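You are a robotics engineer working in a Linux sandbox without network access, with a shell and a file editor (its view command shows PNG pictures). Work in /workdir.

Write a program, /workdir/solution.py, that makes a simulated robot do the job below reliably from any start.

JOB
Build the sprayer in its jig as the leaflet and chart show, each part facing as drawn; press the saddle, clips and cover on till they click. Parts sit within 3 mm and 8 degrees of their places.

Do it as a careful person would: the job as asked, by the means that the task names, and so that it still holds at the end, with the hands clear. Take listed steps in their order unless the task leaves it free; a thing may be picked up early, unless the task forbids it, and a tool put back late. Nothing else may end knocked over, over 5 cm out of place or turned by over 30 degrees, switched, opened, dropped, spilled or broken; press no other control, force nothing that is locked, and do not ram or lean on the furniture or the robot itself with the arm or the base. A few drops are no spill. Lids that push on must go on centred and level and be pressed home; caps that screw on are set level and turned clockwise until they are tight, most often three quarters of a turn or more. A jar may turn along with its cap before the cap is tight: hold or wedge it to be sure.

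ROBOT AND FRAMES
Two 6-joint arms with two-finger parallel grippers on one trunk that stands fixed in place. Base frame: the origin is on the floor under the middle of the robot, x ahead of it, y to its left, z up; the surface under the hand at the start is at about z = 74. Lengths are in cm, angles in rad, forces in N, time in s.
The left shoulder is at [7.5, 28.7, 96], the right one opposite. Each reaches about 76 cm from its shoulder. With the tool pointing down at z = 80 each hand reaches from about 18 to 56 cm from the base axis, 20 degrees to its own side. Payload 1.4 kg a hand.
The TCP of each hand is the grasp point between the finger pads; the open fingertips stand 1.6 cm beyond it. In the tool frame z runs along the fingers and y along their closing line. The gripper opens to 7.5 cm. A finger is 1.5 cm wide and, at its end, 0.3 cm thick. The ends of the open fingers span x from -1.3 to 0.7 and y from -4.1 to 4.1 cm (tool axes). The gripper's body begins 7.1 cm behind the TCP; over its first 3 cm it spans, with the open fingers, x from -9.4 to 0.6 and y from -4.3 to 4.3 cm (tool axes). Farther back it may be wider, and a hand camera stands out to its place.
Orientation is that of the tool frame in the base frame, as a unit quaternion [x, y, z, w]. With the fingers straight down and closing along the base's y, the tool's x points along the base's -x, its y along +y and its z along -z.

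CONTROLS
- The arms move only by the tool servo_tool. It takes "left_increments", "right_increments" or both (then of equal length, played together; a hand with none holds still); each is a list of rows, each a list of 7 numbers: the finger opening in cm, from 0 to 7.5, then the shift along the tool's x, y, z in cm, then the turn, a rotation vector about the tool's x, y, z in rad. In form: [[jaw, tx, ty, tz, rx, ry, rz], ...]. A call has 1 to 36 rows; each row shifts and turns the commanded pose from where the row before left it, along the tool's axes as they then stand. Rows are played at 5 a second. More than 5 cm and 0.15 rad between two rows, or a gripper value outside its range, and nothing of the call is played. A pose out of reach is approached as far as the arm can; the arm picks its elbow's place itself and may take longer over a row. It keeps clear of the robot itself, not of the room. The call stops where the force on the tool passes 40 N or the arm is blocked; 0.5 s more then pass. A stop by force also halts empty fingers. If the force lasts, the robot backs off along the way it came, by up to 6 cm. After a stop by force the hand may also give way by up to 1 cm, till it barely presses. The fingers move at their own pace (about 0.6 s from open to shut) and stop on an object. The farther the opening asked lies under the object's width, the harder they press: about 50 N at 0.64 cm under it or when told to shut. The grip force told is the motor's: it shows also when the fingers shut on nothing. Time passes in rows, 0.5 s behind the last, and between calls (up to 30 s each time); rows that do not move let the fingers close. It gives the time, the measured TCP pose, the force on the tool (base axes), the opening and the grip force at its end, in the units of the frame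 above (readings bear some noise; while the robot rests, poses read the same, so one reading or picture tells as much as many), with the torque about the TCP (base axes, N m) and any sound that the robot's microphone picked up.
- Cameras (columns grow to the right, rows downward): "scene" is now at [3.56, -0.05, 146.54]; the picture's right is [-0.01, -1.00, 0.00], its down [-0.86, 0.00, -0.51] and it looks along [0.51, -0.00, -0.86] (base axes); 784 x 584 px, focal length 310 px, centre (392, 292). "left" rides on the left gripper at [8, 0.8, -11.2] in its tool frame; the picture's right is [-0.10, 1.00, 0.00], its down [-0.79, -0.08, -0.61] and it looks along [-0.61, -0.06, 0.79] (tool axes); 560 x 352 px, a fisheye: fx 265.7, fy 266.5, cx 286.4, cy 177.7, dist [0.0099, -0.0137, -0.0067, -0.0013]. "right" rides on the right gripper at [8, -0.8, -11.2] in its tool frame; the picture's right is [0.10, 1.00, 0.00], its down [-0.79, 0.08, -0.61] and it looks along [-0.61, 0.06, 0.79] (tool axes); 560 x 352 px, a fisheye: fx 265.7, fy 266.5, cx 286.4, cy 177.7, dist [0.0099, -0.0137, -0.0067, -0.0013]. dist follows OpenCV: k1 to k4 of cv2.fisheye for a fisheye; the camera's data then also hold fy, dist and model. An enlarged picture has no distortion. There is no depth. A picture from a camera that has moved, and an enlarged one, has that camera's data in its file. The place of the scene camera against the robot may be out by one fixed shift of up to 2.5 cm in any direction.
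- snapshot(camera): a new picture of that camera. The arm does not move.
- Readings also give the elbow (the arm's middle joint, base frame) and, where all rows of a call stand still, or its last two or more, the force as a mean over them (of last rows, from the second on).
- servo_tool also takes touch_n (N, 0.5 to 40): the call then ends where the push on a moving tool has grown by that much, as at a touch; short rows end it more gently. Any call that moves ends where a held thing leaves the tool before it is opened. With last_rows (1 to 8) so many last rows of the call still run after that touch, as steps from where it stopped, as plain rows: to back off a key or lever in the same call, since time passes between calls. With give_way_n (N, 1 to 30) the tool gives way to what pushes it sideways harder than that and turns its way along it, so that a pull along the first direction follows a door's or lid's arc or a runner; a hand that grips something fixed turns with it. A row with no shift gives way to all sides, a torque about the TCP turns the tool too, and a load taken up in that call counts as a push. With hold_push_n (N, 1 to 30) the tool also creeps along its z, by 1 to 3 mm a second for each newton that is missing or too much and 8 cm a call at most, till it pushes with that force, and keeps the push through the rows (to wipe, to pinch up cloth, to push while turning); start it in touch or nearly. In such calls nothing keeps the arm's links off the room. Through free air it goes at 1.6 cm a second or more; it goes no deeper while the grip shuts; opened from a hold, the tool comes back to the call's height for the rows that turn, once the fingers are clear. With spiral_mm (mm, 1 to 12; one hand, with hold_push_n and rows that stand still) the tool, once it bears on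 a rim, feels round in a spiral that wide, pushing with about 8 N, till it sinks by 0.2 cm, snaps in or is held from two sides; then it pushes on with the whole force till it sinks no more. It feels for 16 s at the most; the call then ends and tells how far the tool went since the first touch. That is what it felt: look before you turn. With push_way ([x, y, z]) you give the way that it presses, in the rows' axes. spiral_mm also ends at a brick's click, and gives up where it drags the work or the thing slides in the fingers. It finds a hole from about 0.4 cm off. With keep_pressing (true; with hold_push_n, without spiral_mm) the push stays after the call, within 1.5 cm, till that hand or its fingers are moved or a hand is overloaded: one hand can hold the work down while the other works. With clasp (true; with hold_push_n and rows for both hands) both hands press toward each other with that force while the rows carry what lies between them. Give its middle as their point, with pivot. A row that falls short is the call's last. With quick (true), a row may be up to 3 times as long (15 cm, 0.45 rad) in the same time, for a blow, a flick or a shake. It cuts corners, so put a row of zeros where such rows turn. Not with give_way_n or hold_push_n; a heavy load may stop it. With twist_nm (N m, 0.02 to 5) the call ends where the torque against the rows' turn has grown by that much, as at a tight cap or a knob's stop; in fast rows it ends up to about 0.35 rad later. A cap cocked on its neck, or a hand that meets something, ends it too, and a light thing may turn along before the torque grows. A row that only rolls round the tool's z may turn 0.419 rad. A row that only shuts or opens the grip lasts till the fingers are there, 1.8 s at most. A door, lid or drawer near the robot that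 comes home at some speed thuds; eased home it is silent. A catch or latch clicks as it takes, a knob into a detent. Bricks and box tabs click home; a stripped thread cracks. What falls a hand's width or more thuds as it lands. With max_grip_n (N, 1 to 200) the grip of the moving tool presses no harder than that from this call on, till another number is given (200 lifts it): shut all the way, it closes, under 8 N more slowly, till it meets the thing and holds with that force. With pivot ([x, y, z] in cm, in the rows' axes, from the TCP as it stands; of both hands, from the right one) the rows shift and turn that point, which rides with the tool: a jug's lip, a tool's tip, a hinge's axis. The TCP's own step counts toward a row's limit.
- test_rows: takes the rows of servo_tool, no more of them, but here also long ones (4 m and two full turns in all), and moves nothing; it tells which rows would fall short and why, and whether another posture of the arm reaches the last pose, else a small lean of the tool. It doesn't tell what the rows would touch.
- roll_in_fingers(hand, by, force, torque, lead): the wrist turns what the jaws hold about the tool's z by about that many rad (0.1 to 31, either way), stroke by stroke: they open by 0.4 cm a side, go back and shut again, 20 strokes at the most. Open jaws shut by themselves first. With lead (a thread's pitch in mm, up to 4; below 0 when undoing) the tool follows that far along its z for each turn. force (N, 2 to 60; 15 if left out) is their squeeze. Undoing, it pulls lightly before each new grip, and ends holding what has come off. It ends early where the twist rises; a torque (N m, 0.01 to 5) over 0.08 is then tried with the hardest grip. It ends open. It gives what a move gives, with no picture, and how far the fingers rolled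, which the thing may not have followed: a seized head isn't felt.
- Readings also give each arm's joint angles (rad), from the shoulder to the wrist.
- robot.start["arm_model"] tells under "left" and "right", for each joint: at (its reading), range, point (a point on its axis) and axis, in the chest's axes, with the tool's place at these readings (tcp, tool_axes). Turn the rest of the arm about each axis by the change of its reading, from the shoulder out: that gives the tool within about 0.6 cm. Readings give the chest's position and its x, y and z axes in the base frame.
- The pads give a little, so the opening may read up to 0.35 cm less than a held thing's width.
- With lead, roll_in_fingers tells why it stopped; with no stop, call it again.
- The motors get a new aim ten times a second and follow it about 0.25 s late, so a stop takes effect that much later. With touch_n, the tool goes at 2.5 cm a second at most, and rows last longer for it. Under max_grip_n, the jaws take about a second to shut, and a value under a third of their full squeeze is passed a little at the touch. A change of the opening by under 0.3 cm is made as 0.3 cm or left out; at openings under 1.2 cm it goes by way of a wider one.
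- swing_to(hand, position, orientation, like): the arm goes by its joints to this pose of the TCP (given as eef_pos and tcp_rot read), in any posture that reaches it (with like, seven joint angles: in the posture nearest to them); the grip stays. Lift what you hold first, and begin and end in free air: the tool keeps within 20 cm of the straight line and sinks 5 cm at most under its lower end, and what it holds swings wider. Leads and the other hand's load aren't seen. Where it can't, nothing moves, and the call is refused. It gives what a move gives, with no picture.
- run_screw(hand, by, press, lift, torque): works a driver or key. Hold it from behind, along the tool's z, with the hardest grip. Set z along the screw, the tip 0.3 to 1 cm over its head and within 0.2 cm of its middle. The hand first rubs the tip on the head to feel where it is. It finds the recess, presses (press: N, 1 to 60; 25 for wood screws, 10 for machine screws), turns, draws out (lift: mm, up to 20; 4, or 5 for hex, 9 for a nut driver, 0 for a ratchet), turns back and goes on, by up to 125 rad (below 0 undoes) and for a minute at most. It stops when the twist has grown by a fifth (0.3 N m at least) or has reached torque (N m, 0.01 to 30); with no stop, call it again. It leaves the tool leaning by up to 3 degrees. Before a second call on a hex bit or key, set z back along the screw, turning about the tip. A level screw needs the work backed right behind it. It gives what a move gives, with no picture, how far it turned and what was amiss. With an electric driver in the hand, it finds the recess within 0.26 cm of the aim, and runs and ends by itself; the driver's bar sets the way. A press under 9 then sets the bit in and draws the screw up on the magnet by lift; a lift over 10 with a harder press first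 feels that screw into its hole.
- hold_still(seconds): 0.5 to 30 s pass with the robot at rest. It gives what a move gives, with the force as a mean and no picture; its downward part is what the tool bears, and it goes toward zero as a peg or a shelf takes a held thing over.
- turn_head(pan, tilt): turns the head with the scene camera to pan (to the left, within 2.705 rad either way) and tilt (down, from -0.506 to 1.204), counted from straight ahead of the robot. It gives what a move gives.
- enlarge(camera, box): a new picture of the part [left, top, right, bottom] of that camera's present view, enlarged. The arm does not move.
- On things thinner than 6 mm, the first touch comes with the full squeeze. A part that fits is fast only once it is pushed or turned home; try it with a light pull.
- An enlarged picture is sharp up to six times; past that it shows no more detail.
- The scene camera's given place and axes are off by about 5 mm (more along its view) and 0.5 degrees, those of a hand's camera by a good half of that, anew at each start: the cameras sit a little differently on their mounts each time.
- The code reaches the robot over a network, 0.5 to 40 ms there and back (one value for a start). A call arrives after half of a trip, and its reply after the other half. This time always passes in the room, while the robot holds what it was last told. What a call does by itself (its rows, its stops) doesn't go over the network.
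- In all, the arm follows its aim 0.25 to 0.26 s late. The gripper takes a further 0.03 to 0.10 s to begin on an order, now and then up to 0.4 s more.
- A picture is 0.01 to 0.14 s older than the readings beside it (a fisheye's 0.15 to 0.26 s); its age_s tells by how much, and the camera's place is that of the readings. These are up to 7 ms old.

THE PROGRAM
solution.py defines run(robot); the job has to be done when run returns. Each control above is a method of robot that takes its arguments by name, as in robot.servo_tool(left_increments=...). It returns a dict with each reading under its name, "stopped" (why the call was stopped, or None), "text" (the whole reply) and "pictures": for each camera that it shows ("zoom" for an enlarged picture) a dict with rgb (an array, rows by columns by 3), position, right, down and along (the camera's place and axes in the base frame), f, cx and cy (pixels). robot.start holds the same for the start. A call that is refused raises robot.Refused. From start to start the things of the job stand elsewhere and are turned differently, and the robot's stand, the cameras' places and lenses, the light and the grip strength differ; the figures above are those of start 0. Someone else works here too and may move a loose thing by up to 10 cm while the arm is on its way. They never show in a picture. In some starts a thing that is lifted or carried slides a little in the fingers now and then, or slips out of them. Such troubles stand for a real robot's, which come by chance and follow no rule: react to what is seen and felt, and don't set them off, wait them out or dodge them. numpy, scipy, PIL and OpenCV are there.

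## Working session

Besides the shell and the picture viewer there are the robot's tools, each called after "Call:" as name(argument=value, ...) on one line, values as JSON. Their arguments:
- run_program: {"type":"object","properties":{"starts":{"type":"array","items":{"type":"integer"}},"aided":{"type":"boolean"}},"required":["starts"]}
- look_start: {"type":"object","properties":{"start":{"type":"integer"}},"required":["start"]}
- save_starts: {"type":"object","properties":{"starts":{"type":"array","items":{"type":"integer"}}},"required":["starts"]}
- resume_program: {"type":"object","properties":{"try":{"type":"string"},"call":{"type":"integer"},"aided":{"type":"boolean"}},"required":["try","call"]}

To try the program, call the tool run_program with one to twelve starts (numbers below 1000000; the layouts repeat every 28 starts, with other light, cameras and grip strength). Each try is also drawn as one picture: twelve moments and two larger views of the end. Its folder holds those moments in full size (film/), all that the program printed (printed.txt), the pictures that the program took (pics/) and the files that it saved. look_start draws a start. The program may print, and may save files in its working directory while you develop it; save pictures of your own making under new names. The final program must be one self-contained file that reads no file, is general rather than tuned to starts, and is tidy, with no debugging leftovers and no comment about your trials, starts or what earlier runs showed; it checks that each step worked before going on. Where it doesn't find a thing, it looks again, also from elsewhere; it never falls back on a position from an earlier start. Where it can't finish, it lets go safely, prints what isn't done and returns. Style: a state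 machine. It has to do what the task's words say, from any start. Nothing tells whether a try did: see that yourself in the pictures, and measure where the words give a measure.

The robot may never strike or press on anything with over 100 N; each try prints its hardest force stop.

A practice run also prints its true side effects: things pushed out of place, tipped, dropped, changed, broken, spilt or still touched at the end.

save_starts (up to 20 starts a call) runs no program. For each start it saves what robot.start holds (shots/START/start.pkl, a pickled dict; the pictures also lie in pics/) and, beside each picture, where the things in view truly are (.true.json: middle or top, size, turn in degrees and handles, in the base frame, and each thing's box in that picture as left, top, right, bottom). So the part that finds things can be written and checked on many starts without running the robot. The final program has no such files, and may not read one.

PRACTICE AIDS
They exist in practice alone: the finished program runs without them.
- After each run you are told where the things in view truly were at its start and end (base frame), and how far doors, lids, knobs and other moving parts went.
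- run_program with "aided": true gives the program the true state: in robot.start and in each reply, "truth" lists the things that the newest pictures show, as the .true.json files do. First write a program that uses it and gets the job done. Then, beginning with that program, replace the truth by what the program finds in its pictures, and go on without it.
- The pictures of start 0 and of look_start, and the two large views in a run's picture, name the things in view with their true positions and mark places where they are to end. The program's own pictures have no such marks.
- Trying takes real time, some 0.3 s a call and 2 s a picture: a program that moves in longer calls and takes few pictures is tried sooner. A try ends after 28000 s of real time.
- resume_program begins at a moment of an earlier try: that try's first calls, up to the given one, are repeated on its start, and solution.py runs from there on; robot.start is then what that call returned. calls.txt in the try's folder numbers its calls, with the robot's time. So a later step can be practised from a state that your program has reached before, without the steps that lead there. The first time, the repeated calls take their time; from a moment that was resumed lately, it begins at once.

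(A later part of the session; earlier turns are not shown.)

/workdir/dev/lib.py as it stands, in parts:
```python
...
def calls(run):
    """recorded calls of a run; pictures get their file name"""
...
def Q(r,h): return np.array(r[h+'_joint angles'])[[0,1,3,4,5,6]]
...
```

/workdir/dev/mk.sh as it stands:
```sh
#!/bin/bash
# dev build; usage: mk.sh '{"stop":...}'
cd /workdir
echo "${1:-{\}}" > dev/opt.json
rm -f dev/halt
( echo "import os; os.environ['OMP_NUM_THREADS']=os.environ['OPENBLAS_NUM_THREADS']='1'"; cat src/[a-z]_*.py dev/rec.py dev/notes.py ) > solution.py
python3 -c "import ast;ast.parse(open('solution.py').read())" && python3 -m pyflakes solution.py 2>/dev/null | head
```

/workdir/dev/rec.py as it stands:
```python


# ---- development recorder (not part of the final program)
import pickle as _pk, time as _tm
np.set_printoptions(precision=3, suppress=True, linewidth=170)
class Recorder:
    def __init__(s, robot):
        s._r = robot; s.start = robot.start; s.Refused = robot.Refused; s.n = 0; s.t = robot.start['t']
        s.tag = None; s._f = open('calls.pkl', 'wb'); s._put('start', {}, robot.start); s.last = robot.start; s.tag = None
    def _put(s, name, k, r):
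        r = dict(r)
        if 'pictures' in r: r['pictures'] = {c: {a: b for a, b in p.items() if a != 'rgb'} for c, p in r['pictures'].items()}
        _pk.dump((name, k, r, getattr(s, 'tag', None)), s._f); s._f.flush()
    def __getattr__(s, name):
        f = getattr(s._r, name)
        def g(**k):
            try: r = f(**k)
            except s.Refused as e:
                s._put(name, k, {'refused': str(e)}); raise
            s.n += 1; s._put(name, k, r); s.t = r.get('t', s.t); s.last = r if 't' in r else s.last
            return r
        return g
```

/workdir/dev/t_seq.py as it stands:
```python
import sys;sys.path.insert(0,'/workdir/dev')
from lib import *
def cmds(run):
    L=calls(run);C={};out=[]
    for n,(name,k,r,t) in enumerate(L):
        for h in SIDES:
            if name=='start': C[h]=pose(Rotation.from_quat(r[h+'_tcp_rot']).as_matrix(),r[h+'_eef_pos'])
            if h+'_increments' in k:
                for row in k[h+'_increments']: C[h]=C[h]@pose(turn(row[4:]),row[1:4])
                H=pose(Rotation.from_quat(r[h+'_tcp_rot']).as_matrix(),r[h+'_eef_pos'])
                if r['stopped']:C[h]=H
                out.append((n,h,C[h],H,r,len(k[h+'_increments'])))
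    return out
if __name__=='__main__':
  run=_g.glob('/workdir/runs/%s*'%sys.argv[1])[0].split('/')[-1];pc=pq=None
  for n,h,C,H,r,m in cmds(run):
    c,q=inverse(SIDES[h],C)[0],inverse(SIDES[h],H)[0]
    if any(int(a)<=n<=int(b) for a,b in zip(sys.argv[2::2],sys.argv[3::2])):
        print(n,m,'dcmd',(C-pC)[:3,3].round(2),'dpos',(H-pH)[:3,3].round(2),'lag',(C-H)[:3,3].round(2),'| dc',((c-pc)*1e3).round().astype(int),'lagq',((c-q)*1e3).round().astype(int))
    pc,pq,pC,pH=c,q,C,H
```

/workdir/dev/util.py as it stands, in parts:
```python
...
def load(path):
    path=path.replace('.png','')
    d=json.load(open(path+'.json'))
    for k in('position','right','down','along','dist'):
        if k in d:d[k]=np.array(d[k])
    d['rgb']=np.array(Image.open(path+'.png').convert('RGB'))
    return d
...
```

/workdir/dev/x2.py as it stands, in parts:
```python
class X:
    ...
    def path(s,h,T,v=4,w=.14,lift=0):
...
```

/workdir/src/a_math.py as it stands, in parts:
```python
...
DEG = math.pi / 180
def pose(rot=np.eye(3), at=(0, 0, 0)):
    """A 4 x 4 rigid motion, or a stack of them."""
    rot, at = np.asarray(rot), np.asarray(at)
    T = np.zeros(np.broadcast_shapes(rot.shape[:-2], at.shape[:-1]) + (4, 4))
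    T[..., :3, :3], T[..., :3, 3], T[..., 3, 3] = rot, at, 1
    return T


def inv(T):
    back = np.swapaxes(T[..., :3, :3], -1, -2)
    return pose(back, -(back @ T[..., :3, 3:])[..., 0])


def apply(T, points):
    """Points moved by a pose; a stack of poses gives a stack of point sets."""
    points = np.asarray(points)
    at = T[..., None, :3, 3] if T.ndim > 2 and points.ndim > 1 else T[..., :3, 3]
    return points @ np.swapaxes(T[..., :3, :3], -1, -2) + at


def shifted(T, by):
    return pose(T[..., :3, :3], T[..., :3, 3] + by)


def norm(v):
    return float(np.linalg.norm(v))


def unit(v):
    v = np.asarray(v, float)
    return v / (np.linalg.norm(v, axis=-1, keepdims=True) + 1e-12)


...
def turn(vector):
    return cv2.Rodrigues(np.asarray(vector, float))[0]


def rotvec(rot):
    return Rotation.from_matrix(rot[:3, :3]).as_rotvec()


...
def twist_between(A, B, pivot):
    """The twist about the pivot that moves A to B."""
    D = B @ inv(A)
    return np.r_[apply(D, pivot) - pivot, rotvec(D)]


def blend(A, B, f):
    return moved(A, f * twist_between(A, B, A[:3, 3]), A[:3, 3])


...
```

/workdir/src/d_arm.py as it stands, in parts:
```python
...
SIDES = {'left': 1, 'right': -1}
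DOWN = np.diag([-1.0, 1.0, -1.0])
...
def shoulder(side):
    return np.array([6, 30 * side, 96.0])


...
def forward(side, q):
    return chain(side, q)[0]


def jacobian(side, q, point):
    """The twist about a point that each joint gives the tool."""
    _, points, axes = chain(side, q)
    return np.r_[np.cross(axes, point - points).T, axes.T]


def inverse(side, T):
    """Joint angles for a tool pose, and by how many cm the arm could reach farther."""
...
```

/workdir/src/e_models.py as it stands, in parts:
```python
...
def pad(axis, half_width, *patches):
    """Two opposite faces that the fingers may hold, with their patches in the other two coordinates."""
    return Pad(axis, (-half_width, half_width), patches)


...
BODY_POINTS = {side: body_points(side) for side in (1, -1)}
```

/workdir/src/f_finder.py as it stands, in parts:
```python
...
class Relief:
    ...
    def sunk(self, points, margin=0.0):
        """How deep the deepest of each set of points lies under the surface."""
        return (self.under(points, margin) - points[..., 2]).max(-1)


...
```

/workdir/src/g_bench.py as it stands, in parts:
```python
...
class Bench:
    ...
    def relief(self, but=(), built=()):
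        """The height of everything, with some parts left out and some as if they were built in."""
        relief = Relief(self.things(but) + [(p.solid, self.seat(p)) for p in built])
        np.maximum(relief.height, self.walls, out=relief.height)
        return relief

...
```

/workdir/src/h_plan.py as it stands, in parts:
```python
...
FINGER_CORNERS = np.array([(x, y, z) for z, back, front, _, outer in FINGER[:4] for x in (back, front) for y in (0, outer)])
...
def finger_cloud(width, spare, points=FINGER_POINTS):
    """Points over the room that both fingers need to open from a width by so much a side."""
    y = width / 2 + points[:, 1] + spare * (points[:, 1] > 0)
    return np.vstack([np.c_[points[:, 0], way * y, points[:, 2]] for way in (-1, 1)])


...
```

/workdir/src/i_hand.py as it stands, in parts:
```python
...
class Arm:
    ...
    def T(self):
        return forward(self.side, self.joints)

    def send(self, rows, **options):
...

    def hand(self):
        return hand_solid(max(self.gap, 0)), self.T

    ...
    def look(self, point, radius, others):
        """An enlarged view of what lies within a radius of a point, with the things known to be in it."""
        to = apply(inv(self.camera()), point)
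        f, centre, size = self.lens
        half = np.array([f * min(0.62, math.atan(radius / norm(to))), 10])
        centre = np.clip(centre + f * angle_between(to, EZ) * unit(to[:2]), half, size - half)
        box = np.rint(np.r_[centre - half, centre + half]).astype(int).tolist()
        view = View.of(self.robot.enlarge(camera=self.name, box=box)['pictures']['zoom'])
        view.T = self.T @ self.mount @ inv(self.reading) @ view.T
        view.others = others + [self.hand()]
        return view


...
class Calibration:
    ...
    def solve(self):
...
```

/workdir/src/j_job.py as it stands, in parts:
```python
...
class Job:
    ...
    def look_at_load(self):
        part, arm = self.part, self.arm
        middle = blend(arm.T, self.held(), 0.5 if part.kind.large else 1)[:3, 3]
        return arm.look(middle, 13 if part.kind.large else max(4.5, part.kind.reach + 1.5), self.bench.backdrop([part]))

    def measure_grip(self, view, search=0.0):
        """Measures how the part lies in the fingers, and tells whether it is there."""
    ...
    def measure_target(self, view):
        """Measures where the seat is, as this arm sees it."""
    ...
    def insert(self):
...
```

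```bash
cd /workdir/dev; cat >> lib.py <<'EOF'
import glob
def runname(a): return glob.glob('/workdir/runs/%s*'%a)[0].split('/')[-1]
EOF
sed -i "s|run=_g.glob.*;pc=pq=None|run=runname(sys.argv[1]);pc=pq=None|" t_seq.py; python3 t_seq.py 012 96 118 163 197
```

```text
96 2 dcmd [ 0.17  0.22 -0.99] dpos [ 0.01  0.13 -1.09] lag [ 0.14 -0.   -0.19] | dc [ -6  38 -41  22  -4   3] lagq [-1  4  1 -9 -1 -4]
97 1 dcmd [ 0.13  0.01 -0.16] dpos [ 0.07 -0.22 -0.17] lag [ 0.21  0.23 -0.18] | dc [-1  4  0 -8  1 -4] lagq [-5  4  0 -5 -1 -3]
98 1 dcmd [ 0.02  0.13 -0.01] dpos [ 0.04  0.28 -0.17] lag [ 0.19  0.08 -0.02] | dc [-2  0  0  2  0  0] lagq [-3  4 -6 -1  0 -3]
99 1 dcmd [0.09 0.04 0.14] dpos [ 0.13 -0.04  0.21] lag [ 0.15  0.16 -0.09] | dc [-1  0 -6  4  0  0] lagq [-4  0  5 -7 -2 -4]
100 1 dcmd [-0.02  0.09 -0.05] dpos [-0.04 -0.04  0.  ] lag [ 0.17  0.3  -0.14] | dc [-1 -4  9 -5  0 -1] lagq [-6 -1  7 -7 -3 -4]
101 1 dcmd [-0.02  0.07 -0.05] dpos [-0.03  0.23 -0.22] lag [0.18 0.14 0.04] | dc [-1 -1  3 -1 -1  0] lagq [-4  1 -2 -2 -2 -1]
102 1 dcmd [ 0.03 -0.1   0.15] dpos [ 0.04 -0.02  0.25] lag [ 0.17  0.06 -0.07] | dc [ 1  1 -8  5 -1  2] lagq [ -2  -3  11 -16   1  -1]
104 2 dcmd [ 0.07 -0.01  0.13] dpos [ 0.09 -0.08  0.25] lag [ 0.15  0.13 -0.19] | dc [  0   5 -15  11   3   3] lagq [ -3  -3  15 -18   1  -4]
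105 1 dcmd [-0.04 -0.04 -0.18] dpos [-0.16  0.06 -0.57] lag [0.27 0.02 0.2 ] | dc [  2  -3  14 -14   4  -2] lagq [-2  0 -4 -5  3 -5]
106 1 dcmd [ 0.08 -0.14  0.33] dpos [ 0.21 -0.2   0.54] lag [ 0.14  0.09 -0.01] | dc [  2   2 -16  10   3  -1] lagq [ 0  0  3 -7  8 -6]
107 1 dcmd [-0.13  0.   -0.16] dpos [-0.04  0.07 -0.25] lag [0.05 0.02 0.09] | dc [ 2  0  5 -1  3 -1] lagq [ 0 -2  1 -2  2 -7]
108 1 dcmd [-0.13 -0.12  0.07] dpos [-0.19 -0.03  0.01] lag [ 0.11 -0.07  0.15] | dc [ 2 -1 -1  4 -3 -1] lagq [ 0  0 -4 -1  0 -5]
109 1 dcmd [ 0.04 -0.1   0.06] dpos [ 0.06 -0.14  0.25] lag [ 0.09 -0.02 -0.04] | dc [ 0  2 -5  1 -3  2] lagq [-1 -1  5 -9 -3 -4]
110 1 dcmd [-0.02  0.03 -0.16] dpos [ 0.02  0.09 -0.2 ] lag [ 0.05 -0.08 -0.  ] | dc [-1 -1  8 -7 -3  1] lagq [ 1  0  2 -6 -1 -3]
112 2 dcmd [-0.12 -0.06 -0.09] dpos [-0.14 -0.01 -0.26] lag [ 0.07 -0.13  0.17] | dc [  3  -6  16 -11   3   0] lagq [  2  -8  13 -15   2  -3]
113 1 dcmd [ 0.   -0.07  0.16] dpos [ 0.03 -0.05  0.1 ] lag [ 0.04 -0.15  0.23] | dc [ 1 -6  7 -6  2  0] lagq [  3 -14  23 -22   2  -3]
114 1 dcmd [-0.04 -0.04  0.08] dpos [-0.18 -0.03 -0.17] lag [ 0.18 -0.16  0.48] | dc [ 1 -6 10 -7  2  0] lagq [ 2 -6 -3 -3  3 -2]
115 1 dcmd [ 0.11 -0.03  0.23] dpos [ 0.09 -0.1   0.38] lag [ 0.2  -0.09  0.33] | dc [  0   7 -22  16   2   1] lagq [ 0 -4 -3 -5  1 -2]
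116 1 dcmd [ 0.04  0.07 -0.11] dpos [ 0.16 -0.03  0.27] lag [ 0.08  0.01 -0.05] | dc [-2  3 -2  0  0  0] lagq [ -1  -2   8 -10   1  -3]
117 1 dcmd [-0.07  0.15 -0.35] dpos [-0.03  0.1  -0.2 ] lag [ 0.04  0.06 -0.2 ] | dc [-2  2  9 -5 -1  0] lagq [-1  4  1 -4  1 -2]
118 1 dcmd [-0.02  0.11 -0.17] dpos [ 0.    0.06 -0.12] lag [ 0.02  0.1  -0.25] | dc [-2  5 -5  6 -1  1] lagq [-2  6 -3  1  0  0]
163 5 dcmd [-0.17  0.02 -1.35] dpos [-0.18  0.01 -1.49] lag [0.22 0.06 0.12] | dc [   4  107 -173  114   12    5] lagq [ -2   6 -16   4  -1   1]
164 1 dcmd [0.2  0.07 0.09] dpos [0.17 0.17 0.04] lag [ 0.24 -0.04  0.18] | dc [ -2   5 -14   3   1   1] lagq [ -1  18 -43  18   0  -2]
165 1 dcmd [0.08 0.02 0.06] dpos [ 0.09 -0.05  0.15] lag [0.24 0.02 0.09] | dc [ -1  12 -26  13   1  -3] lagq [ -2  23 -48  21  -1  -5]
166 1 dcmd [-0.    0.03 -0.08] dpos [ 0.04  0.01 -0.01] lag [0.2  0.04 0.02] | dc [-1  5 -7  3  0 -3] lagq [ -2  32 -65  32  -2  -8]
167 1 dcmd [-0.29  0.11 -0.43] dpos [-0.21  0.06 -0.29] lag [ 0.12  0.09 -0.12] | dc [-1  9 -2 10 -1 -3] lagq [ -3  19 -32  14  -5  -2]
168 1 dcmd [ 0.16 -0.04  0.19] dpos [ 0.06  0.03 -0.2 ] lag [0.22 0.02 0.27] | dc [ -1 -11  16 -15  -2   5] lagq [-3  1 -9  0 -6  0]
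169 1 dcmd [ 0.11 -0.04  0.39] dpos [-0.1   0.06  0.14] lag [ 0.43 -0.08  0.52] | dc [  0 -17  22 -14  -2   2] lagq [ -2  22 -62  27  -5   2]
171 2 dcmd [ 0.07  0.08 -0.02] dpos [ 0.33 -0.1   0.46] lag [0.17 0.1  0.04] | dc [-1  2 -4  1  3 -3] lagq [-3 -1  2 -6 -2  0]
172 1 dcmd [-0.04  0.04 -0.15] dpos [-0.05  0.07 -0.13] lag [0.18 0.07 0.02] | dc [ 0 -4 12 -7  1  1] lagq [-3 -1  3 -9 -5  0]
174 2 dcmd [-0.04 -0.09  0.03] dpos [-0.2   0.02 -0.43] lag [ 0.34 -0.04  0.48] | dc [  1 -24  48 -32  -2   0] lagq [ -3  -1 -12  -2  -7   0]
175 1 dcmd [ 0.14 -0.12  0.35] dpos [ 0.2  -0.09  0.32] lag [ 0.28 -0.07  0.51] | dc [  1   0 -11   3  -1   0] lagq [ -2  -1 -15   2  -5  -1]
176 1 dcmd [-0.04 -0.07  0.09] dpos [0.11 0.   0.29] lag [ 0.13 -0.14  0.3 ] | dc [ 1  0 -4  4 -1 -1] lagq [ 0  1 -9  0 -7 -3]
177 1 dcmd [-0.13 -0.04 -0.18] dpos [-0.28 -0.04 -0.43] lag [ 0.28 -0.14  0.56] | dc [ 1  1  5 -1 -1 -1] lagq [ -1  19 -56  29  -8  -4]
178 1 dcmd [ 0.02 -0.08  0.17] dpos [-0.04 -0.08 -0.08] lag [ 0.34 -0.14  0.8 ] | dc [  1  17 -40  26  -1  -1] lagq [ -2  30 -87  50  -9  -6]
179 1 dcmd [-0.62  0.1  -0.66] dpos [-0.27  0.1   0.26] lag [-0.02 -0.14 -0.12] | dc [ 1 11  0 21 -1 -2] lagq [ 1  7 -7  0 -8  1]
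180 1 dcmd [ 0.34 -0.15  0.06] dpos [ 0.13 -0.18 -0.54] lag [ 0.2  -0.1   0.48] | dc [  1 -19  39 -43   0   6] lagq [-1 -8  2 -6 -8 -2]
182 2 dcmd [-0.01  0.   -0.04] dpos [ 0.    0.02 -0.11] lag [ 0.19 -0.12  0.55] | dc [  1   6 -12   8   4  -2] lagq [  0  -4 -12   3  -3  -4]
183 1 dcmd [ 0.2  -0.03  0.61] dpos [0.1  0.03 0.34] lag [ 0.29 -0.18  0.82] | dc [  0 -12  -1  -1   4  -4] lagq [  2  -3 -25  11   0  -2]
184 1 dcmd [ 0.13 -0.    0.3 ] dpos [ 0.15 -0.07  0.61] lag [ 0.27 -0.11  0.5 ] | dc [  0   0 -12   7   4   1] lagq [  0  -2 -12  -1  -4  -3]
185 1 dcmd [-0.02  0.02 -0.29] dpos [-0.05  0.05 -0.41] lag [ 0.3  -0.15  0.63] | dc [  0   0  11 -10   0  -1] lagq [  0  16 -55  28  -2  -4]
186 1 dcmd [0.   0.01 0.08] dpos [-0.03  0.    0.14] lag [ 0.33 -0.14  0.57] | dc [  0  16 -37  25   0   0] lagq [  0  29 -79  41  -2  -3]
187 1 dcmd [-0.46  0.15 -0.75] dpos [-0.19  0.06 -0.19] lag [ 0.06 -0.05  0.01] | dc [ 0 13  0 14  0  0] lagq [ -1  24 -48  27  -5  -2]
188 1 dcmd [ 0.23 -0.06  0.13] dpos [ 0.05  0.   -0.22] lag [ 0.24 -0.11  0.36] | dc [  0  -2   2 -11  -1   1] lagq [ -1  13 -38  16  -6   0]
190 2 dcmd [-0.03  0.    0.09] dpos [0.07 0.02 0.09] lag [ 0.14 -0.12  0.36] | dc [ -1  25 -52  35  -6   0] lagq [ -1  16 -42  21 -11   1]
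191 1 dcmd [ 0.15 -0.04  0.34] dpos [0.07 0.01 0.31] lag [ 0.22 -0.17  0.39] | dc [-1 -8  6 -7 -6  3] lagq [  0  15 -42  17  -8  -1]
192 1 dcmd [0.13 0.03 0.09] dpos [ 0.25 -0.21  0.45] lag [0.1  0.07 0.02] | dc [-1 -1  0 -4 -1 -1] lagq [ -1 -13  26 -18   2   1]
193 1 dcmd [-0.11  0.22 -0.32] dpos [-0.16 -0.04 -0.06] lag [ 0.14  0.33 -0.24] | dc [ -1 -26  62 -32   9   2] lagq [ -4  17 -30  18  10  -3]
194 1 dcmd [-0.01  0.18 -0.27] dpos [ 0.08  0.3  -0.14] lag [ 0.05  0.21 -0.37] | dc [ -1  25 -44  29   9  -4] lagq [ -3  14 -15   6   3  -3]
195 1 dcmd [-0.01  0.03 -0.18] dpos [-0.21  0.05 -0.33] lag [ 0.25  0.19 -0.21] | dc [-1  0  9 -7 -2 -1] lagq [ -5  20 -32   9   0  -5]
196 1 dcmd [ 0.17 -0.03  0.12] dpos [ 0.11  0.06 -0.41] lag [0.31 0.1  0.32] | dc [ -1   6 -14   2  -2  -2] lagq [ -3  18 -48  22   1  -5]
```

```bash
cd /workdir/dev; cat > x_a.py <<'EOF'
def experiment(job):
    arm=job.arm;r=job.robot;rng=np.random.default_rng(0)
    def rows(ds,rest,tag):
        R=forward(arm.side,arm.command)[:3,:3];r.tag=tag
        arm.send([[arm.jaw,*(np.array(d)@R).tolist(),0,0,0] for d in ds]+[[arm.jaw]+[0.]*6]*rest)
    rows([(0,0,.5)],2,'init')
    at=np.zeros(3)
    for style in('step','ramp','dither','dither2'):
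        for i in range(10):
            g=rng.normal(size=3)*.15;d=g-at;at=g
            if style=='step': rows([d],0,style)
            if style=='ramp': rows([d/6]*6,0,style)
            if style=='dither':
                v=np.array([.25,.25,.5]);P=np.array([v*a*(-1)**k for k,a in enumerate((1,.8,.6,.45,.3,.15,0))]);rows([d]+list(np.diff(np.vstack([np.zeros(3),P]),axis=0)),0,style)
            if style=='dither2':
                P=np.array([np.array([.3*math.cos(k*1.57),.25*math.sin(k*1.57),.5*math.sin(k*2.1)])*(1-k/12) for k in range(13)]);rows([d]+list(np.diff(np.vstack([np.zeros(3),P]),axis=0)),0,style)
            rows([],1,'rest')
            if i<5:
                v=job.look_at_load();job.measure_grip(v,.3);job.measure_target(v)
    raise SystemExit
experiment(job)
EOF
./mk.sh '{"resume":["012_start0",94],"patch":"exec(open(\"/workdir/dev/x_a.py\").read(),dict(globals(),job=job))"}'; cat opt.json; sed -n 90,97p ../runs/012_start0/calls.txt | cut -c1-150
```

```text
{"resume":["012_start0",94],"patch":"exec(open(\"/workdir/dev/x_a.py\").read(),dict(globals(),job=job))"}
90 158.6 s servo_tool
91 160.2 s servo_tool
92 161.9 s servo_tool
93 162.0 s enlarge
94 166.1 s servo_tool
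95 166.2 s enlarge
96 167.6 s servo_tool
97 168.6 s servo_tool
```

Call:
resume_program(try="012_start0", call=94, aided=true)

```text
start 0: the program ran to its end; ended at 288 s after 101 calls; force stops 0; side effects: fit pump is still touched; picture: runs/013_start0/film.png
truly, at the start (base frame, cm): lower shell middle [58.9, 27.9, 75.8], turned -93.0 degrees; pump motor middle [39.7, 12.3, 75.3], turned 53.0 degrees; water pump middle [33.3, 13.5, 75.7], turned -171.0 degrees; inline filter middle [36.4, 18.2, 75.7], turned -15.0 degrees; inlet valve middle [34.3, 42.0, 75.6], turned -11.0 degrees; lamp board middle [35.7, 30.0, 76.4], turned -90.0 degrees; brass jet middle [35.4, 5.6, 74.8], turned -95.0 degrees; battery cell middle [34.0, 0.0, 74.9], turned -122.0 degrees; control board middle [38.4, -33.2, 76.1], turned -84.0 degrees; charging board middle [41.6, -39.1, 76.1], turned -84.0 degrees; trigger switch middle [57.8, -20.0, 75.1], turned -51.0 degrees; motor saddle middle [42.4, 43.7, 74.6], turned -127.0 degrees; cell clip middle [35.8, -19.1, 74.6], turned 64.0 degrees; cell clip middle [33.2, -10.8, 74.6], turned 110.0 degrees; vented cover middle [56.7, -34.3, 75.3], turned -92.0 degrees; kitting board middle [38.3, 27.5, 75.0], turned -90.0 degrees
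truly, at the end (base frame, cm): lower shell middle [50.8, -2.9, 77.3], turned -90.0 degrees; pump motor middle [39.7, 12.3, 75.3], turned 53.0 degrees; water pump middle [56.5, -1.5, 81.3], turned -90.0 degrees; inline filter middle [36.4, 18.2, 75.7], turned -16.0 degrees; inlet valve middle [34.3, 42.0, 75.6], turned -11.0 degrees; lamp board middle [35.7, 30.0, 76.4], turned -90.0 degrees; brass jet middle [35.4, 5.6, 74.8], turned -95.0 degrees; battery cell middle [34.0, 0.0, 74.9], turned -122.0 degrees; control board middle [38.4, -33.2, 76.1], turned -84.0 degrees; charging board middle [41.6, -39.1, 76.1], turned -84.0 degrees; trigger switch middle [57.8, -20.0, 75.1], turned -51.0 degrees; motor saddle middle [42.4, 43.7, 74.6], turned -127.0 degrees; cell clip middle [35.8, -19.1, 74.6], turned 64.0 degrees; cell clip middle [33.2, -10.8, 74.6], turned 110.0 degrees; vented cover middle [56.7, -34.3, 75.3], turned -92.0 degrees; placement chart middle [79.4, -24.6, 87.3], turned -89.0 degrees
halted
calls 195 sim 287.9 real 225
```

```bash
cd /workdir/dev; cat > t_x.py <<'EOF'
import sys;sys.path.insert(0,'/workdir/dev')
from lib import *
run=runname(sys.argv[1]);h='left';L=[];f=open('/workdir/runs/%s/calls.pkl'%run,'rb')
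while True:
    try:L.append(pickle.load(f))
    except EOFError:break
C=None;res={}
for name,k,r,t in L:
    if 't' not in r or h+'_eef_pos' not in r:continue
    H=pose(Rotation.from_quat(r[h+'_tcp_rot']).as_matrix(),r[h+'_eef_pos'])
    if C is None:C=H
    for row in k.get(h+'_increments',[]): C=C@pose(turn(row[4:]),row[1:4])
    if t=='rest': res.setdefault(style,[]).append(np.r_[(C-H)[:3,3],(H-pH)[:3,3],rotvec(C@inv(H))/DEG])
    else: style=t
    pH=H
for s,v in res.items():
    v=np.array(v);print(s,'lag mean',v[:,:3].mean(0),'sd',v[:,:3].std(0),'drift rms',np.sqrt((v[:,3:6]**2).mean(0)),'rot',v[:,6:].std(0));print(v[:,:3].T.round(2))
EOF
python3 t_x.py 013; grep -E "base|held" ../runs/013_start0/log.txt
```

```text
step lag mean [0.113 0.066 0.443] sd [0.066 0.091 0.257] drift rms [0.032 0.043 0.031] rot [0.155 0.28  0.073]
[[ 0.16  0.09  0.16  0.12  0.17  0.14  0.18 -0.   -0.01  0.11]
 [-0.02 -0.03  0.12 -0.   -0.06  0.04  0.14  0.2   0.2   0.06]
 [ 0.56  0.42  0.17  0.66  0.86  0.41  0.43  0.06  0.11  0.74]]
ramp lag mean [0.196 0.089 0.635] sd [0.088 0.067 0.301] drift rms [0.016 0.041 0.019] rot [0.203 0.309 0.088]
[[ 0.18  0.21  0.08  0.07  0.22  0.22  0.33  0.23  0.32  0.09]
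 [ 0.    0.09  0.08  0.14  0.16  0.15  0.14  0.   -0.02  0.14]
 [ 0.88  0.62  0.71  0.13  0.52  1.01  0.57  0.94  0.87  0.11]]
dither lag mean [0.25  0.181 0.504] sd [0.083 0.059 0.324] drift rms [0.025 0.052 0.037] rot [0.179 0.293 0.07 ]
[[ 0.2   0.29  0.14  0.32  0.15  0.32  0.38  0.23  0.32  0.15]
 [ 0.17  0.12  0.16  0.11  0.28  0.17  0.11  0.23  0.19  0.27]
 [ 0.54  0.8   0.22  0.87  0.15  0.84  0.77  0.21  0.69 -0.06]]
dither2 lag mean [0.159 0.294 0.3  ] sd [0.066 0.063 0.085] drift rms [0.003 0.005 0.008] rot [0.06  0.103 0.046]
[[0.28 0.17 0.19 0.23 0.1  0.19 0.14 0.08 0.16 0.05]
 [0.26 0.23 0.26 0.23 0.25 0.28 0.28 0.42 0.34 0.39]
 [0.26 0.3  0.32 0.38 0.17 0.31 0.4  0.25 0.43 0.17]]
    98 held 0.78 [0.02 -0.15 -0.01] [0.30 -1.00 0.20]
    98 base 0.74 [0.10 0.04 0.22] [0.10 -0.00 0.00]
    101 held 0.76 [0.009 0.009 -0.043] [0.00 0.20 0.10]
    101 base 0.76 [-0.015 0.000 0.001] [-0.000 0.000 -0.000]
    104 held 0.70 [-0.005 0.020 0.022] [0.00 -0.10 -0.10]
    104 base 0.77 [0.021 0.050 -0.011] [-0.000 0.000 0.000]
    107 held 0.77 [-0.017 -0.030 -0.006] [-0.20 -0.10 -0.20]
    107 base 0.74 [-0.017 -0.090 0.021] [-0.00 0.00 -0.10]
    110 held 0.78 [0.028 0.018 0.031] [0.20 0.10 0.30]
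    110 base 0.76 [0.000 0.005 -0.002] [-0.000 -0.000 -0.000]
    123 held 0.75 [-0.001 -0.011 -0.027] [-0.20 -0.10 -0.30]
    123 base 0.75 [0.017 0.022 -0.006] [-0.000 0.000 -0.000]
    126 held 0.77 [-0.018 -0.002 0.003] [0.20 0.10 0.10]
    126 base 0.74 [-0.004 0.013 0.002] [0.10 -0.10 0.10]
    129 held 0.77 [0.019 0.007 -0.018] [0.10 0.10 -0.10]
    129 base 0.74 [-0.020 0.004 0.014] [-0.10 0.10 -0.00]
    132 held 0.75 [-0.036 -0.013 0.006] [0.40 0.10 0.30]
    132 base 0.79 [0.023 0.016 -0.017] [0.10 0.10 0.10]
    135 held 0.77 [0.004 -0.014 0.005] [-0.20 -0.10 -0.20]
    135 base 0.74 [-0.014 -0.028 0.019] [-0.00 -0.10 -0.00]
    148 held 0.77 [0.015 0.033 0.007] [-0.00 0.10 0.00]
    148 base 0.74 [0.08 0.12 -0.03] [-0.00 0.00 0.10]
    151 held 0.78 [-0.003 0.001 -0.019] [-0.00 -0.10 -0.20]
    151 base 0.74 [-0.07 -0.11 0.03] [-0.00 0.00 -0.10]
    154 held 0.75 [-0.005 -0.003 0.028] [0.30 0.20 0.30]
    154 base 0.77 [0.038 0.068 -0.040] [0.10 -0.00 0.10]
    157 held 0.73 [0.011 -0.033 -0.002] [-0.40 -0.30 -0.30]
    157 base 0.75 [0.033 0.051 0.031] [0.10 -0.00 0.00]
    160 held 0.75 [-0.001 0.008 -0.003] [0.40 0.30 0.20]
    160 base 0.78 [-0.05 -0.10 -0.01] [-0.00 0.10 0.00]
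    173 held 0.76 [0.005 0.042 0.027] [-0.20 -0.20 -0.30]
    173 base 0.75 [-0.014 0.027 -0.025] [-0.00 -0.10 -0.10]
    176 held 0.78 [0.001 -0.021 -0.025] [0.00 0.00 0.10]
    176 base 0.76 [0.002 -0.021 0.018] [0.000 -0.000 0.000]
    179 held 0.76 [0.001 0.003 -0.028] [0.10 -0.00 0.10]
    179 base 0.74 [0.009 0.027 0.012] [-0.000 -0.000 0.000]
    182 held 0.77 [-0.017 -0.012 0.022] [0.10 0.00 -0.00]
    182 base 0.76 [0.012 0.014 -0.002] [0.000 0.000 0.000]
    185 held 0.76 [-0.011 -0.012 0.040] [0.10 0.10 0.10]
    185 base 0.76 [-0.000 -0.035 -0.022] [-0.00 0.10 0.00]
```

```bash
cd /workdir/dev; cat > t_x2.py <<'EOF'
import sys;sys.path.insert(0,'/workdir/dev')
from lib import *
run=runname(sys.argv[1]);h='left';L=[];f=open('/workdir/runs/%s/calls.pkl'%run,'rb')
while True:
    try:L.append(pickle.load(f))
    except EOFError:break
C=None;R=[]
for name,k,r,t in L:
    if 't' not in r or h+'_eef_pos' not in r:continue
    H=pose(Rotation.from_quat(r[h+'_tcp_rot']).as_matrix(),r[h+'_eef_pos'])
    if C is None:C=H
    for row in k.get(h+'_increments',[]): C=C@pose(turn(row[4:]),row[1:4])
    if t=='rest': R.append((style,inverse(1,C)[0],Q(r,h),inverse(1,H)[0],(forward(1,Q(r,h))-H)[:3,3]))
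    else: style=t
m=np.mean([c-q for s,c,q,*_ in R[-10:]],0)
for a,b in zip(R,R[1:]): print(b[0].ljust(7),'dc',((b[1]-a[1])*1e3).round().astype(int),'dq',((b[2]-a[2])*1e3).round().astype(int),'lag',((b[1]-b[2]-m)*1e3).round().astype(int),'inv-q',((b[3]-b[2])*1e3).round().astype(int),b[4].round(2))
EOF
python3 t_x2.py 013
```

```text
step    dc [ 1  2 -3  1  0  1] dq [ 0  0 -5  2  0  0] lag [  5  11 -26  19   5   6] inv-q [-1 -3  6 -6  0 -1] [-0.03 -0.03  0.01]
step    dc [-5  2  2 -5 -3 -5] dq [-2  0 -2  0  0  0] lag [  2  14 -22  13   2   1] inv-q [ 0 -2  5 -5  1 -1] [-0.03 -0.03 -0.01]
step    dc [  8 -13  20  -6   4   7] dq [ 5 -1 14 -6  2  3] lag [  5   2 -16  14   4   5] inv-q [ 0  0 -1  1  0  0] [ 0.   -0.03  0.  ]
step    dc [  1  -9  26 -16   0   1] dq [  0  -4  21 -10   0   0] lag [  5  -3 -12   8   4   6] inv-q [ 0 -1  3 -3  0  1] [-0.01 -0.    0.02]
step    dc [ -2  14 -32  18  -1  -2] dq [ -1   2 -23  12   0   0] lag [  5   8 -20  13   3   4] inv-q [ 1 -1  2 -2  1  1] [ 0.    0.03 -0.02]
step    dc [-5  0 -1  0 -3 -5] dq [-2  0 -2  0  0 -1] lag [  1   8 -19  13   1   0] inv-q [-1  0  0 -1  0  1] [-0.02 -0.04  0.03]
step    dc [  2  18 -37  20   1   2] dq [  0  12 -38  16   0   1] lag [  4  14 -19  17   2   1] inv-q [ 1  2 -1  0  1 -2] [0.02 0.03 0.04]
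step    dc [ -1  -7  21 -14   0  -1] dq [ 0  0  9 -5  0  0] lag [ 3  6 -7  8  1  0] inv-q [-1  1 -2  2 -1  0] [-0.02 -0.02 -0.  ]
step    dc [  4 -13  19  -5   2   4] dq [ 3 -3 21 -6  0  0] lag [ 4 -4 -8  9  3  4] inv-q [-1  1 -1  1 -1  0] [-0.01 -0.02  0.01]
ramp    dc [ 0 -2  6 -4  0  0] dq [-1 -2 10 -5  0  0] lag [  4  -3 -13  10   3   4] inv-q [ 0 -1  4 -3  0  0] [ 0.   -0.01  0.02]
ramp    dc [ -3  10 -22  11  -2  -3] dq [ -2   0 -12   5   0   0] lag [  3   7 -23  16   2   1] inv-q [ 0 -1  3 -3 -1  0] [0.03 0.01 0.05]
ramp    dc [ 3 -8 13 -4  1  2] dq [2 0 2 0 0 0] lag [  4  -2 -11  12   3   3] inv-q [ 0  0  1 -1  1  1] [-0.03 -0.02  0.  ]
ramp    dc [ -1  25 -52  27   0  -1] dq [  0   7 -39  20   0   0] lag [  3  16 -24  19   2   2] inv-q [ 0  0  1  0  0 -1] [-0.   -0.04  0.05]
ramp    dc [ -4 -13  32 -20  -2  -4] dq [ -2  -2  25 -13   0   0] lag [  0   5 -17  12   0  -2] inv-q [-1  1 -1  1  1  0] [-0.02 -0.06  0.01]
ramp    dc [  1 -19  27  -8   0   1] dq [ 0 -7 21 -7  0  0] lag [  1  -7 -11  11   1  -1] inv-q [ 0  3 -6  4  1  0] [-0.02 -0.01  0.01]
ramp    dc [ -3  20 -29   8  -1  -3] dq [-2  2 -9  2  0 -1] lag [  0  11 -31  17  -1  -2] inv-q [ 0  0  0 -1  0  0] [-0.02  0.02 -0.02]
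ramp    dc [  8 -18  32 -13   4   7] dq [ 4 -5 19 -9  0  1] lag [  4  -2 -18  14   3   4] inv-q [ 0  0  1  0 -1  0] [ 0.02 -0.    0.03]
ramp    dc [-1 -3  7 -4  0 -1] dq [ 0 -7 12 -3  0  0] lag [  3   2 -23  13   3   3] inv-q [ 0  2 -4  3  0 -1] [-0.    0.    0.01]
ramp    dc [  1  27 -45  19   0   1] dq [  1  14 -43  12   0   0] lag [  3  15 -25  19   3   3] inv-q [ 0 -1  0  0  1  1] [-0.02 -0.01 -0.04]
dither  dc [  2 -12   9   4   1   2] dq [ 4 -2  0 11  2  4] lag [  1   5 -17  12   2   1] inv-q [-1  1  1 -1 -1  1] [-0.04 -0.05  0.05]
dither  dc [ -3  -7  26 -20  -2  -3] dq [ -4  -2  28 -20   0  -4] lag [  1   0 -18  12   0   2] inv-q [ 1  1 -3  3  1  3] [-0.01  0.03 -0.04]
dither  dc [ -5  11 -26  14  -3  -5] dq [ -7   2 -28  16   0  -5] lag [  3   9 -16  10  -2   2] inv-q [ 2 -1  1 -2  1  3] [ 0.02  0.1  -0.07]
dither  dc [  9 -24  45 -19   4   8] dq [ 11 -14  47 -21   0   9] lag [  0  -1 -18  11   2   1] inv-q [-1  0  0  0 -1  0] [-0.02 -0.03 -0.02]
dither  dc [ -3  29 -63  33  -2  -3] dq [ -4  19 -68  35   0  -2] lag [  1   9 -13  10   0   0] inv-q [ 1 -1  2 -1  0  0] [ 0.03  0.05 -0.01]
dither  dc [  4 -19  41 -21   2   3] dq [  4  -7  40 -19   0   2] lag [  1  -2 -12   7   2   1] inv-q [ 1  2 -3  2  2  1] [0.01 0.02 0.03]
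dither  dc [ -8  -3  11 -10  -4  -8] dq [ -7  -9  19 -12   0  -5] lag [ -1   3 -20   9  -2  -1] inv-q [ 0 -1  4 -4 -1 -2] [-0.   -0.02  0.05]
dither  dc [  7   9 -11   3   3   6] dq [  5   2 -12   1   0   3] lag [  1  11 -19  11   1   2] inv-q [ 1  0 -1  0  1  0] [ 0.01  0.06 -0.05]
dither  dc [ -1 -13  15  -2  -1  -1] dq [ 0 -3 10  0  0  2] lag [  0   1 -14   9   0  -2] inv-q [0 0 0 1 0 0] [ 0.02 -0.03  0.02]
dither  dc [ -1  29 -62  33   0  -1] dq [ -2  15 -61  33   0  -2] lag [  1  15 -15   9   0   0] inv-q [ 1  3 -6  5  0  0] [0.02 0.03 0.02]
dither2 dc [ -3 -25  61 -37  -1  -3] dq [ -1 -17  58 -33   0  -2] lag [ -1   7 -12   5  -1  -1] inv-q [ 0 -1  1  0  0  1] [ 0.01  0.01 -0.04]
dither2 dc [  4   2 -13  12   2   3] dq [  1   5 -17  13   0   2] lag [ 2  4 -9  4  0  0] inv-q [ 1 -1  0 -1  0  1] [ 0.    0.08 -0.05]
dither2 dc [  1  15 -14   0   0   1] dq [  2  14 -14   0   0   0] lag [ 0  5 -9  4  1  1] inv-q [ 0  1 -2 -1  0  2] [-0.04  0.04  0.  ]
dither2 dc [  0 -22  28  -6   0   0] dq [  0 -19  26  -4   0   0] lag [ 0  2 -7  2  1  1] inv-q [ 0 -1  1 -2  0  0] [-0.03  0.02 -0.04]
dither2 dc [  2  19 -37  18   1   2] dq [  0  21 -47  21   1   2] lag [ 2  1  3 -1  1  0] inv-q [ 1 -3  5 -4  1  0] [ 0.03  0.04 -0.03]
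dither2 dc [  1 -11  23 -12   0   1] dq [  4 -11  28 -14   0   2] lag [-1  1 -2  1  1 -1] inv-q [-1  0 -1  1 -1 -1] [-0.04 -0.05 -0.04]
dither2 dc [ -1 -13  31 -19   0  -1] dq [ -2  -8  26 -17   0  -2] lag [ 0 -4  3 -1  0  0] inv-q [-1 -2  3 -2 -1  1] [-0.02 -0.01 -0.05]
dither2 dc [ -3  21 -45  23  -1  -2] dq [ -2  21 -51  24   0  -2] lag [-1 -4 10 -2 -1  0] inv-q [ 1  1 -2  1  1  2] [ 0.02  0.04 -0.01]
dither2 dc [  1   8 -23  15   0   1] dq [  0   8 -19  16   0   0] lag [ 0 -4  6 -3  0  0] inv-q [ 1  2 -2  0  0  0] [0.01 0.05 0.04]
dither2 dc [ -4  -9  19 -11  -2  -3] dq [-3 -7  7 -4 -1 -2] lag [ -1  -6  18 -10  -1  -1] inv-q [ 0 -2  5 -4  0  0] [-0.01  0.    0.01]
```

```bash
cd /workdir/dev; OMP_NUM_THREADS=1 python3 -c "
from lib import *
for run in('012_start0','007_start17','011_start31'):
  if not glob.glob('/workdir/runs/%s/calls.pkl'%run):continue
  L=calls(run)
  for h in SIDES:
    D=[]
    for n,k,r,t in L:
        if h+'_eef_pos' in r:
            H=pose(Rotation.from_quat(r[h+'_tcp_rot']).as_matrix(),r[h+'_eef_pos']);D.append(twist_between(forward(SIDES[h],Q(r,h)),H,H[:3,3]))
    D=np.unique(np.array(D),axis=0)*[10,10,10,1e3,1e3,1e3];print(run,h,len(D),D.mean(0),D.std(0),abs(D).max(0))
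for i in range(0,20,3):
    r=pickle.load(open('/workdir/shots/%d/start.pkl'%i,'rb'))
    for h in SIDES:
        H=pose(Rotation.from_quat(r[h+'_tcp_rot']).as_matrix(),r[h+'_eef_pos']);print(i,twist_between(forward(SIDES[h],Q(r,h)),H,H[:3,3])*[10,10,10,1e3,1e3,1e3],r['chest position'])
"
```

```text
012_start0 left 154 [ 0.035  0.052 -0.009  0.021 -0.042  0.08 ] [0.265 0.321 0.346 1.147 1.306 0.989] [0.807 0.922 0.886 3.05  3.389 2.455]
012_start0 right 64 [-0.111  0.057 -0.151  0.231  0.553 -0.247] [0.337 0.317 0.247 0.928 1.016 0.884] [0.832 0.7   0.625 2.441 2.279 1.125]
011_start31 left 54 [-0.035  0.035  0.048  0.069 -0.054 -0.2  ] [0.242 0.304 0.371 1.266 1.042 1.191] [0.727 0.885 0.96  2.822 3.812 3.219]
011_start31 right 20 [-0.173  0.107  0.194  0.968 -0.064 -1.929] [0.146 0.122 0.239 0.975 0.629 1.069] [0.413 0.336 0.488 2.425 1.675 2.981]
0 [-0.061 -0.124  0.104 -0.371  0.208 -0.018] [-0.01, 0.0, 95.99]
0 [-0.256 -0.205  0.292  0.095 -0.925 -0.043] [-0.01, 0.0, 95.99]
3 [-0.001  0.297  0.107 -0.935  1.496 -0.014] [-0.02, -0.01, 96.0]
3 [-0.005 -0.446  0.383  1.789 -0.333 -1.002] [-0.02, -0.01, 96.0]
6 [ 0.166 -0.331 -0.225 -1.055  0.298 -0.011] [-0.0, -0.01, 96.0]
6 [-0.126 -0.315  0.08  -1.51   0.355 -0.009] [-0.0, -0.01, 96.0]
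9 [ 0.126  0.061  0.446 -0.624 -0.604  1.98 ] [0.01, -0.0, 96.0]
9 [ 0.029  0.015  0.059  0.026 -1.292 -0.031] [0.01, -0.0, 96.0]
12 [-0.006  0.186 -0.087  1.193  0.887  1.199] [0.0, 0.0, 96.0]
12 [ 0.076  0.57  -0.295 -0.377  1.726 -0.049] [0.0, 0.0, 96.0]
15 [-0.051 -0.4    0.237 -1.384 -2.944 -0.008] [0.0, -0.01, 95.97]
15 [-0.3   -0.187  0.06  -1.213  1.24   0.06 ] [0.0, -0.01, 95.97]
18 [ 0.044 -0.071  0.046 -0.752 -1.717 -0.006] [-0.02, 0.01, 96.0]
18 [-0.08  -0.409 -0.083 -1.749  1.486 -1.983] [-0.02, 0.01, 96.0]
```

```bash
cd /workdir; python3 - <<'EOF'
s=open('src/i_hand.py').read()
a=s.index("PLAY = ");b=s.index("    def hand(self):")
s=s[:a]+'''# For each joint: its backlash, how far its friction lets it trail its command, and its stiffness in N cm.
PLAY = np.array([0.002, 0, 0, 0, 0.002, 0])
TRAIL = np.array([0.002, 0.0065, 0.005, 0.004, 0.004, 0.003])
STIFFNESS = np.array([8000, 8000, 8000, 1000, 1000, 1000])
WIDE_OPEN = 7.5


class Stopped(Exception):
    """A move did not run to its end."""


class Arm:
    """One arm. Its poses are true ones, as far as the calibration of its joints and its camera goes."""

    def __init__(self, robot, name):
        self.robot, self.name, self.side = robot, name, SIDES[name]
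        self.offsets, self.mount = np.zeros(6), pose()
        lens = robot.start['pictures'][name]
        self.lens = lens['f'], np.array([lens['cx'], lens['cy']]), np.array(lens['rgb'].shape[1::-1])
        self.links = None
        self.read(robot.start)
        self.command = self.motors
        self.jaw, self.parked, self.heard = WIDE_OPEN, False, ''

    def read(self, reply):
        """Takes the joint angles, refined by the finer reading of the tool's place."""
        angles = np.delete(reply[self.name + '_joint angles'], 2)
        place = np.array(reply[self.name + '_eef_pos'])
        J = jacobian(self.side, angles, place)[:3]
        miss = place - forward(self.side, angles)[:3, 3]
        self.motors = angles + J.T @ np.linalg.solve(J @ J.T + 200 * np.eye(3), miss)
        self.links = self.motors if self.links is None else np.clip(self.links, self.motors - PLAY, self.motors + PLAY)
        self.gap, self.force = reply[self.name + '_finger_gap'], np.array(reply[self.name + '_contact_force'])

    @property
    def joints(self):
        return self.links + self.offsets

    @property
    def T(self):
        return forward(self.side, self.joints)

    def send(self, rows, **options):
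        for first in range(0, len(rows), 36):
            reply = self.robot.servo_tool(**{self.name + '_increments': rows[first:first + 36]}, **options)
            self.read(reply)
            self.heard += str(reply.get('sound', ''))
            if reply['stopped']:
                self.command = self.motors
                raise Stopped(reply['stopped'])

    def play(self, commands, pace, rest=1):
        """Commands the motors through these angles, easing in and out, at up to pace cm a row."""
        commands = np.vstack([self.command, commands])
        tools = forward(self.side, commands)
        cost = [max(norm(step[:3, 3]) / pace, norm(rotvec(step)) / min(0.12, 0.06 * pace), 1e-6)
                for step in inv(tools[:-1]) @ tools[1:]]
        marks, count = np.r_[0, np.cumsum(cost)], math.ceil(sum(cost))
        speeds = np.r_[0.3, 0.7, np.ones(count - 2), 0.7, 0.3] if count > 1 else np.ones(1)
        times = np.r_[0, np.cumsum(speeds)] * marks[-1] / speeds.sum()
        tools = forward(self.side, np.stack([np.interp(times, marks, angles) for angles in commands.T], 1))
        rows = [[self.jaw, *step[:3, 3].tolist(), *rotvec(step).tolist()] for step in inv(tools[:-1]) @ tools[1:]]
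        self.command, self.parked = commands[-1], False
        self.send(rows + [[self.jaw] + [0.0] * 6] * rest)

    def follow(self, waypoints, pace):
        """Moves the joints through these angles; each first takes up its backlash and its friction."""
        lead = self.motors - self.links + np.clip(self.command - self.motors, -TRAIL, TRAIL)
        commands, last = [], self.joints
        for joints in waypoints:
            lead = np.where(np.abs(joints - last) > 2e-4, np.sign(joints - last) * (TRAIL + 0.8 * PLAY), lead)
            commands += [last - self.offsets + lead] * (not commands) + [joints - self.offsets + lead]
            last = joints
        self.play(commands, pace)

    def relax(self):
        """Takes back whatever push the command still has."""
        self.play([self.motors + np.clip(self.command - self.motors, -TRAIL, TRAIL)], 1.0, 0)

    def line(self, goal, pace=1.2):
        """Moves the tool in a straight line."""
        start = self.T
        tools = np.array([blend(start, goal, f) for f in np.linspace(0, 1, 2 + int(norm((goal - start)[:3, 3])))[1:]])
        self.follow(inverse(self.side, tools)[0], pace)

    def wrist_turn(self, shift, yaw=0.0):
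        """The turn of the last three joints that shifts the tool over the table and turns it about the vertical."""
        J = jacobian(self.side, self.joints, self.T[:3, 3])[[0, 1, 5], 3:] * [[1], [1], [8]]
        return np.r_[0, 0, 0, np.linalg.solve(J.T @ J + 2 * np.eye(3), J.T @ [shift[0], shift[1], 8 * yaw])]

    def settle(self, goal, within=0.05, height=0.15):
        """Corrects the tool's place till it is at the goal; the last bit is left to the wrist."""
        for _ in range(5):
            error = twist_between(self.T, goal, goal[:3, 3])
            if abs(error[2]) > height or norm(error[:2]) > 0.35 or norm(error[3:5]) > 0.025:
                self.line(goal)
            elif norm(error[:2]) > within or abs(error[5]) > 0.008:
                self.follow([self.joints + self.wrist_turn(error, error[5])], 1.0)
            else:
                return

    def reach(self, goal, within=0.05, height=0.15):
        self.line(goal)
        self.settle(goal, within, height)

    def travel(self, goal, relief, load=np.zeros((0, 3)), clearance=2.0):
        """Swings to a pose by the joints, lifting the hand and its load over what stands in the way."""
        fingers = [finger_cloud(gap, 0, FINGER_CORNERS) for gap in (self.gap, self.jaw)]
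        cloud = np.vstack([BODY_POINTS[self.side], *fingers, load])
        share = np.linspace(0, 1, 61)[:, None]
        direct = forward(self.side, self.joints + share * (inverse(self.side, goal)[0] - self.joints))
        inward = unit((shoulder(self.side) - direct[:, :3, 3]) * (1, 1, 0)) * np.sin(np.pi * share)
        routes = []
        for pull in (0, 5, 10, 15):
            tools = shifted(direct, pull * inward)
            lift = np.maximum(0, relief.sunk(apply(tools, cloud), 1.2) + clearance)
            routes.append((lift.max() + 0.2 * pull, tools, lift))
        _, tools, lift = min(routes, key=lambda route: route[0])
        height = np.pad(tools[:, 2, 3] + lift, 1, 'edge')
        height = np.max([height[:-2], height[1:-1], height[2:]], 0)
        tools[:, 2, 3] = np.minimum(np.maximum.accumulate(height), np.maximum.accumulate(height[::-1])[::-1])
        self.follow(inverse(self.side, np.concatenate([tools, [goal]]))[0], 3.0 if len(load) else 4.2)

    def park(self, relief):
        """Moves the hand out of the other's way and out of the scene camera's view."""
        if not self.parked:
            self.travel(pose(DOWN, (24, 58 * self.side, 100)), relief, clearance=4.0)
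            self.parked = True

    def set_jaw(self, opening, force=None):
        self.jaw = float(np.clip(opening, 0, WIDE_OPEN))
        self.send([[self.jaw] + [0.0] * 6] * 3, **({'max_grip_n': force} if force else {}))

    def push(self, force, point, pace=0.8):
        """Sets the command as far beyond the present one as it takes to press on a point with this force."""
        torques = jacobian(self.side, self.joints, point)[:3].T @ force
        self.play(self.command + np.linspace(0, 1, 5)[1:, None] * torques / STIFFNESS, pace, 2)

'''+s[b:]
s=s.replace("view.T = self.T @ self.mount @ inv(self.reading) @ view.T","view.T = self.T @ self.mount @ inv(forward(self.side, self.motors)) @ view.T")
open('src/i_hand.py','w').write(s)
EOF
OMP_NUM_THREADS=1 python3 -c "
import sys;sys.path.insert(0,'dev')
from lib import *
L=calls('012_start0');prev=None
for i,(n,k,r,t) in enumerate(L):
    if 'left_eef_pos' in r: prev=r
    if n=='enlarge' and k['camera']=='left' and i>40 and i<120:
        p=r['pictures']['zoom'];H=forward(1,Q(prev,'left'));print(i,p['position'],p['along'],apply(inv(H),p['position']),k['box'],p.get('age_s'))
"
```

```text
44 [44.78 30.75 88.81] [ 0.872 -0.117 -0.476] [  7.903   0.678 -11.153] [114, 129, 443, 149] 0.225
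50 [45.6  30.41 85.15] [ 0.874 -0.117 -0.471] [  7.971   0.723 -11.123] [116, 150, 446, 170] 0.211
57 [46.18 30.4  84.82] [ 0.864 -0.122 -0.488] [  7.936   0.721 -11.143] [115, 161, 444, 181] 0.221
59 [38.61 -0.82 89.1 ] [ 0.849 -0.079 -0.522] [  7.922   0.701 -11.155] [115, 162, 444, 182] 0.225
67 [38.8  -0.88 88.11] [ 0.858 -0.08  -0.507] [  7.921   0.732 -11.183] [115, 162, 444, 182] 0.21
72 [38.67 -0.89 87.84] [ 0.857 -0.071 -0.51 ] [  7.908   0.717 -11.17 ] [115, 162, 444, 182] 0.228
74 [38.73 -0.88 85.51] [ 0.857 -0.071 -0.511] [  7.87    0.75  -11.183] [114, 162, 444, 182] 0.204
79 [37.39 -0.79 89.36] [ 0.855 -0.072 -0.514] [  7.903   0.747 -11.151] [110, 132, 439, 152] 0.225
81 [33.14 25.92 91.16] [ 0.041 -0.796 -0.604] [  7.915   0.872 -11.162] [206, 97, 375, 117] 0.218
87 [33.35 24.56 88.35] [ 0.023 -0.776 -0.63 ] [  7.925   0.853 -11.158] [190, 121, 387, 141] 0.214
93 [33.08 24.07 88.55] [ 0.012 -0.761 -0.649] [  7.898   0.839 -11.166] [212, 138, 365, 158] 0.228
95 [43.22  0.38 87.53] [ 0.932 -0.09  -0.351] [  7.957   0.691 -11.129] [214, 140, 367, 160] 0.222
103 [43.57  0.55 86.62] [ 0.926 -0.078 -0.369] [  7.956   0.753 -11.106] [211, 140, 364, 160] 0.227
111 [43.53  0.29 86.56] [ 0.928 -0.077 -0.365] [  7.926   0.713 -11.066] [211, 140, 364, 160] 0.222
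119 [43.41  0.26 86.49] [ 0.93  -0.078 -0.359] [  7.95    0.716 -11.148] [211, 140, 364, 160] 0.213
```

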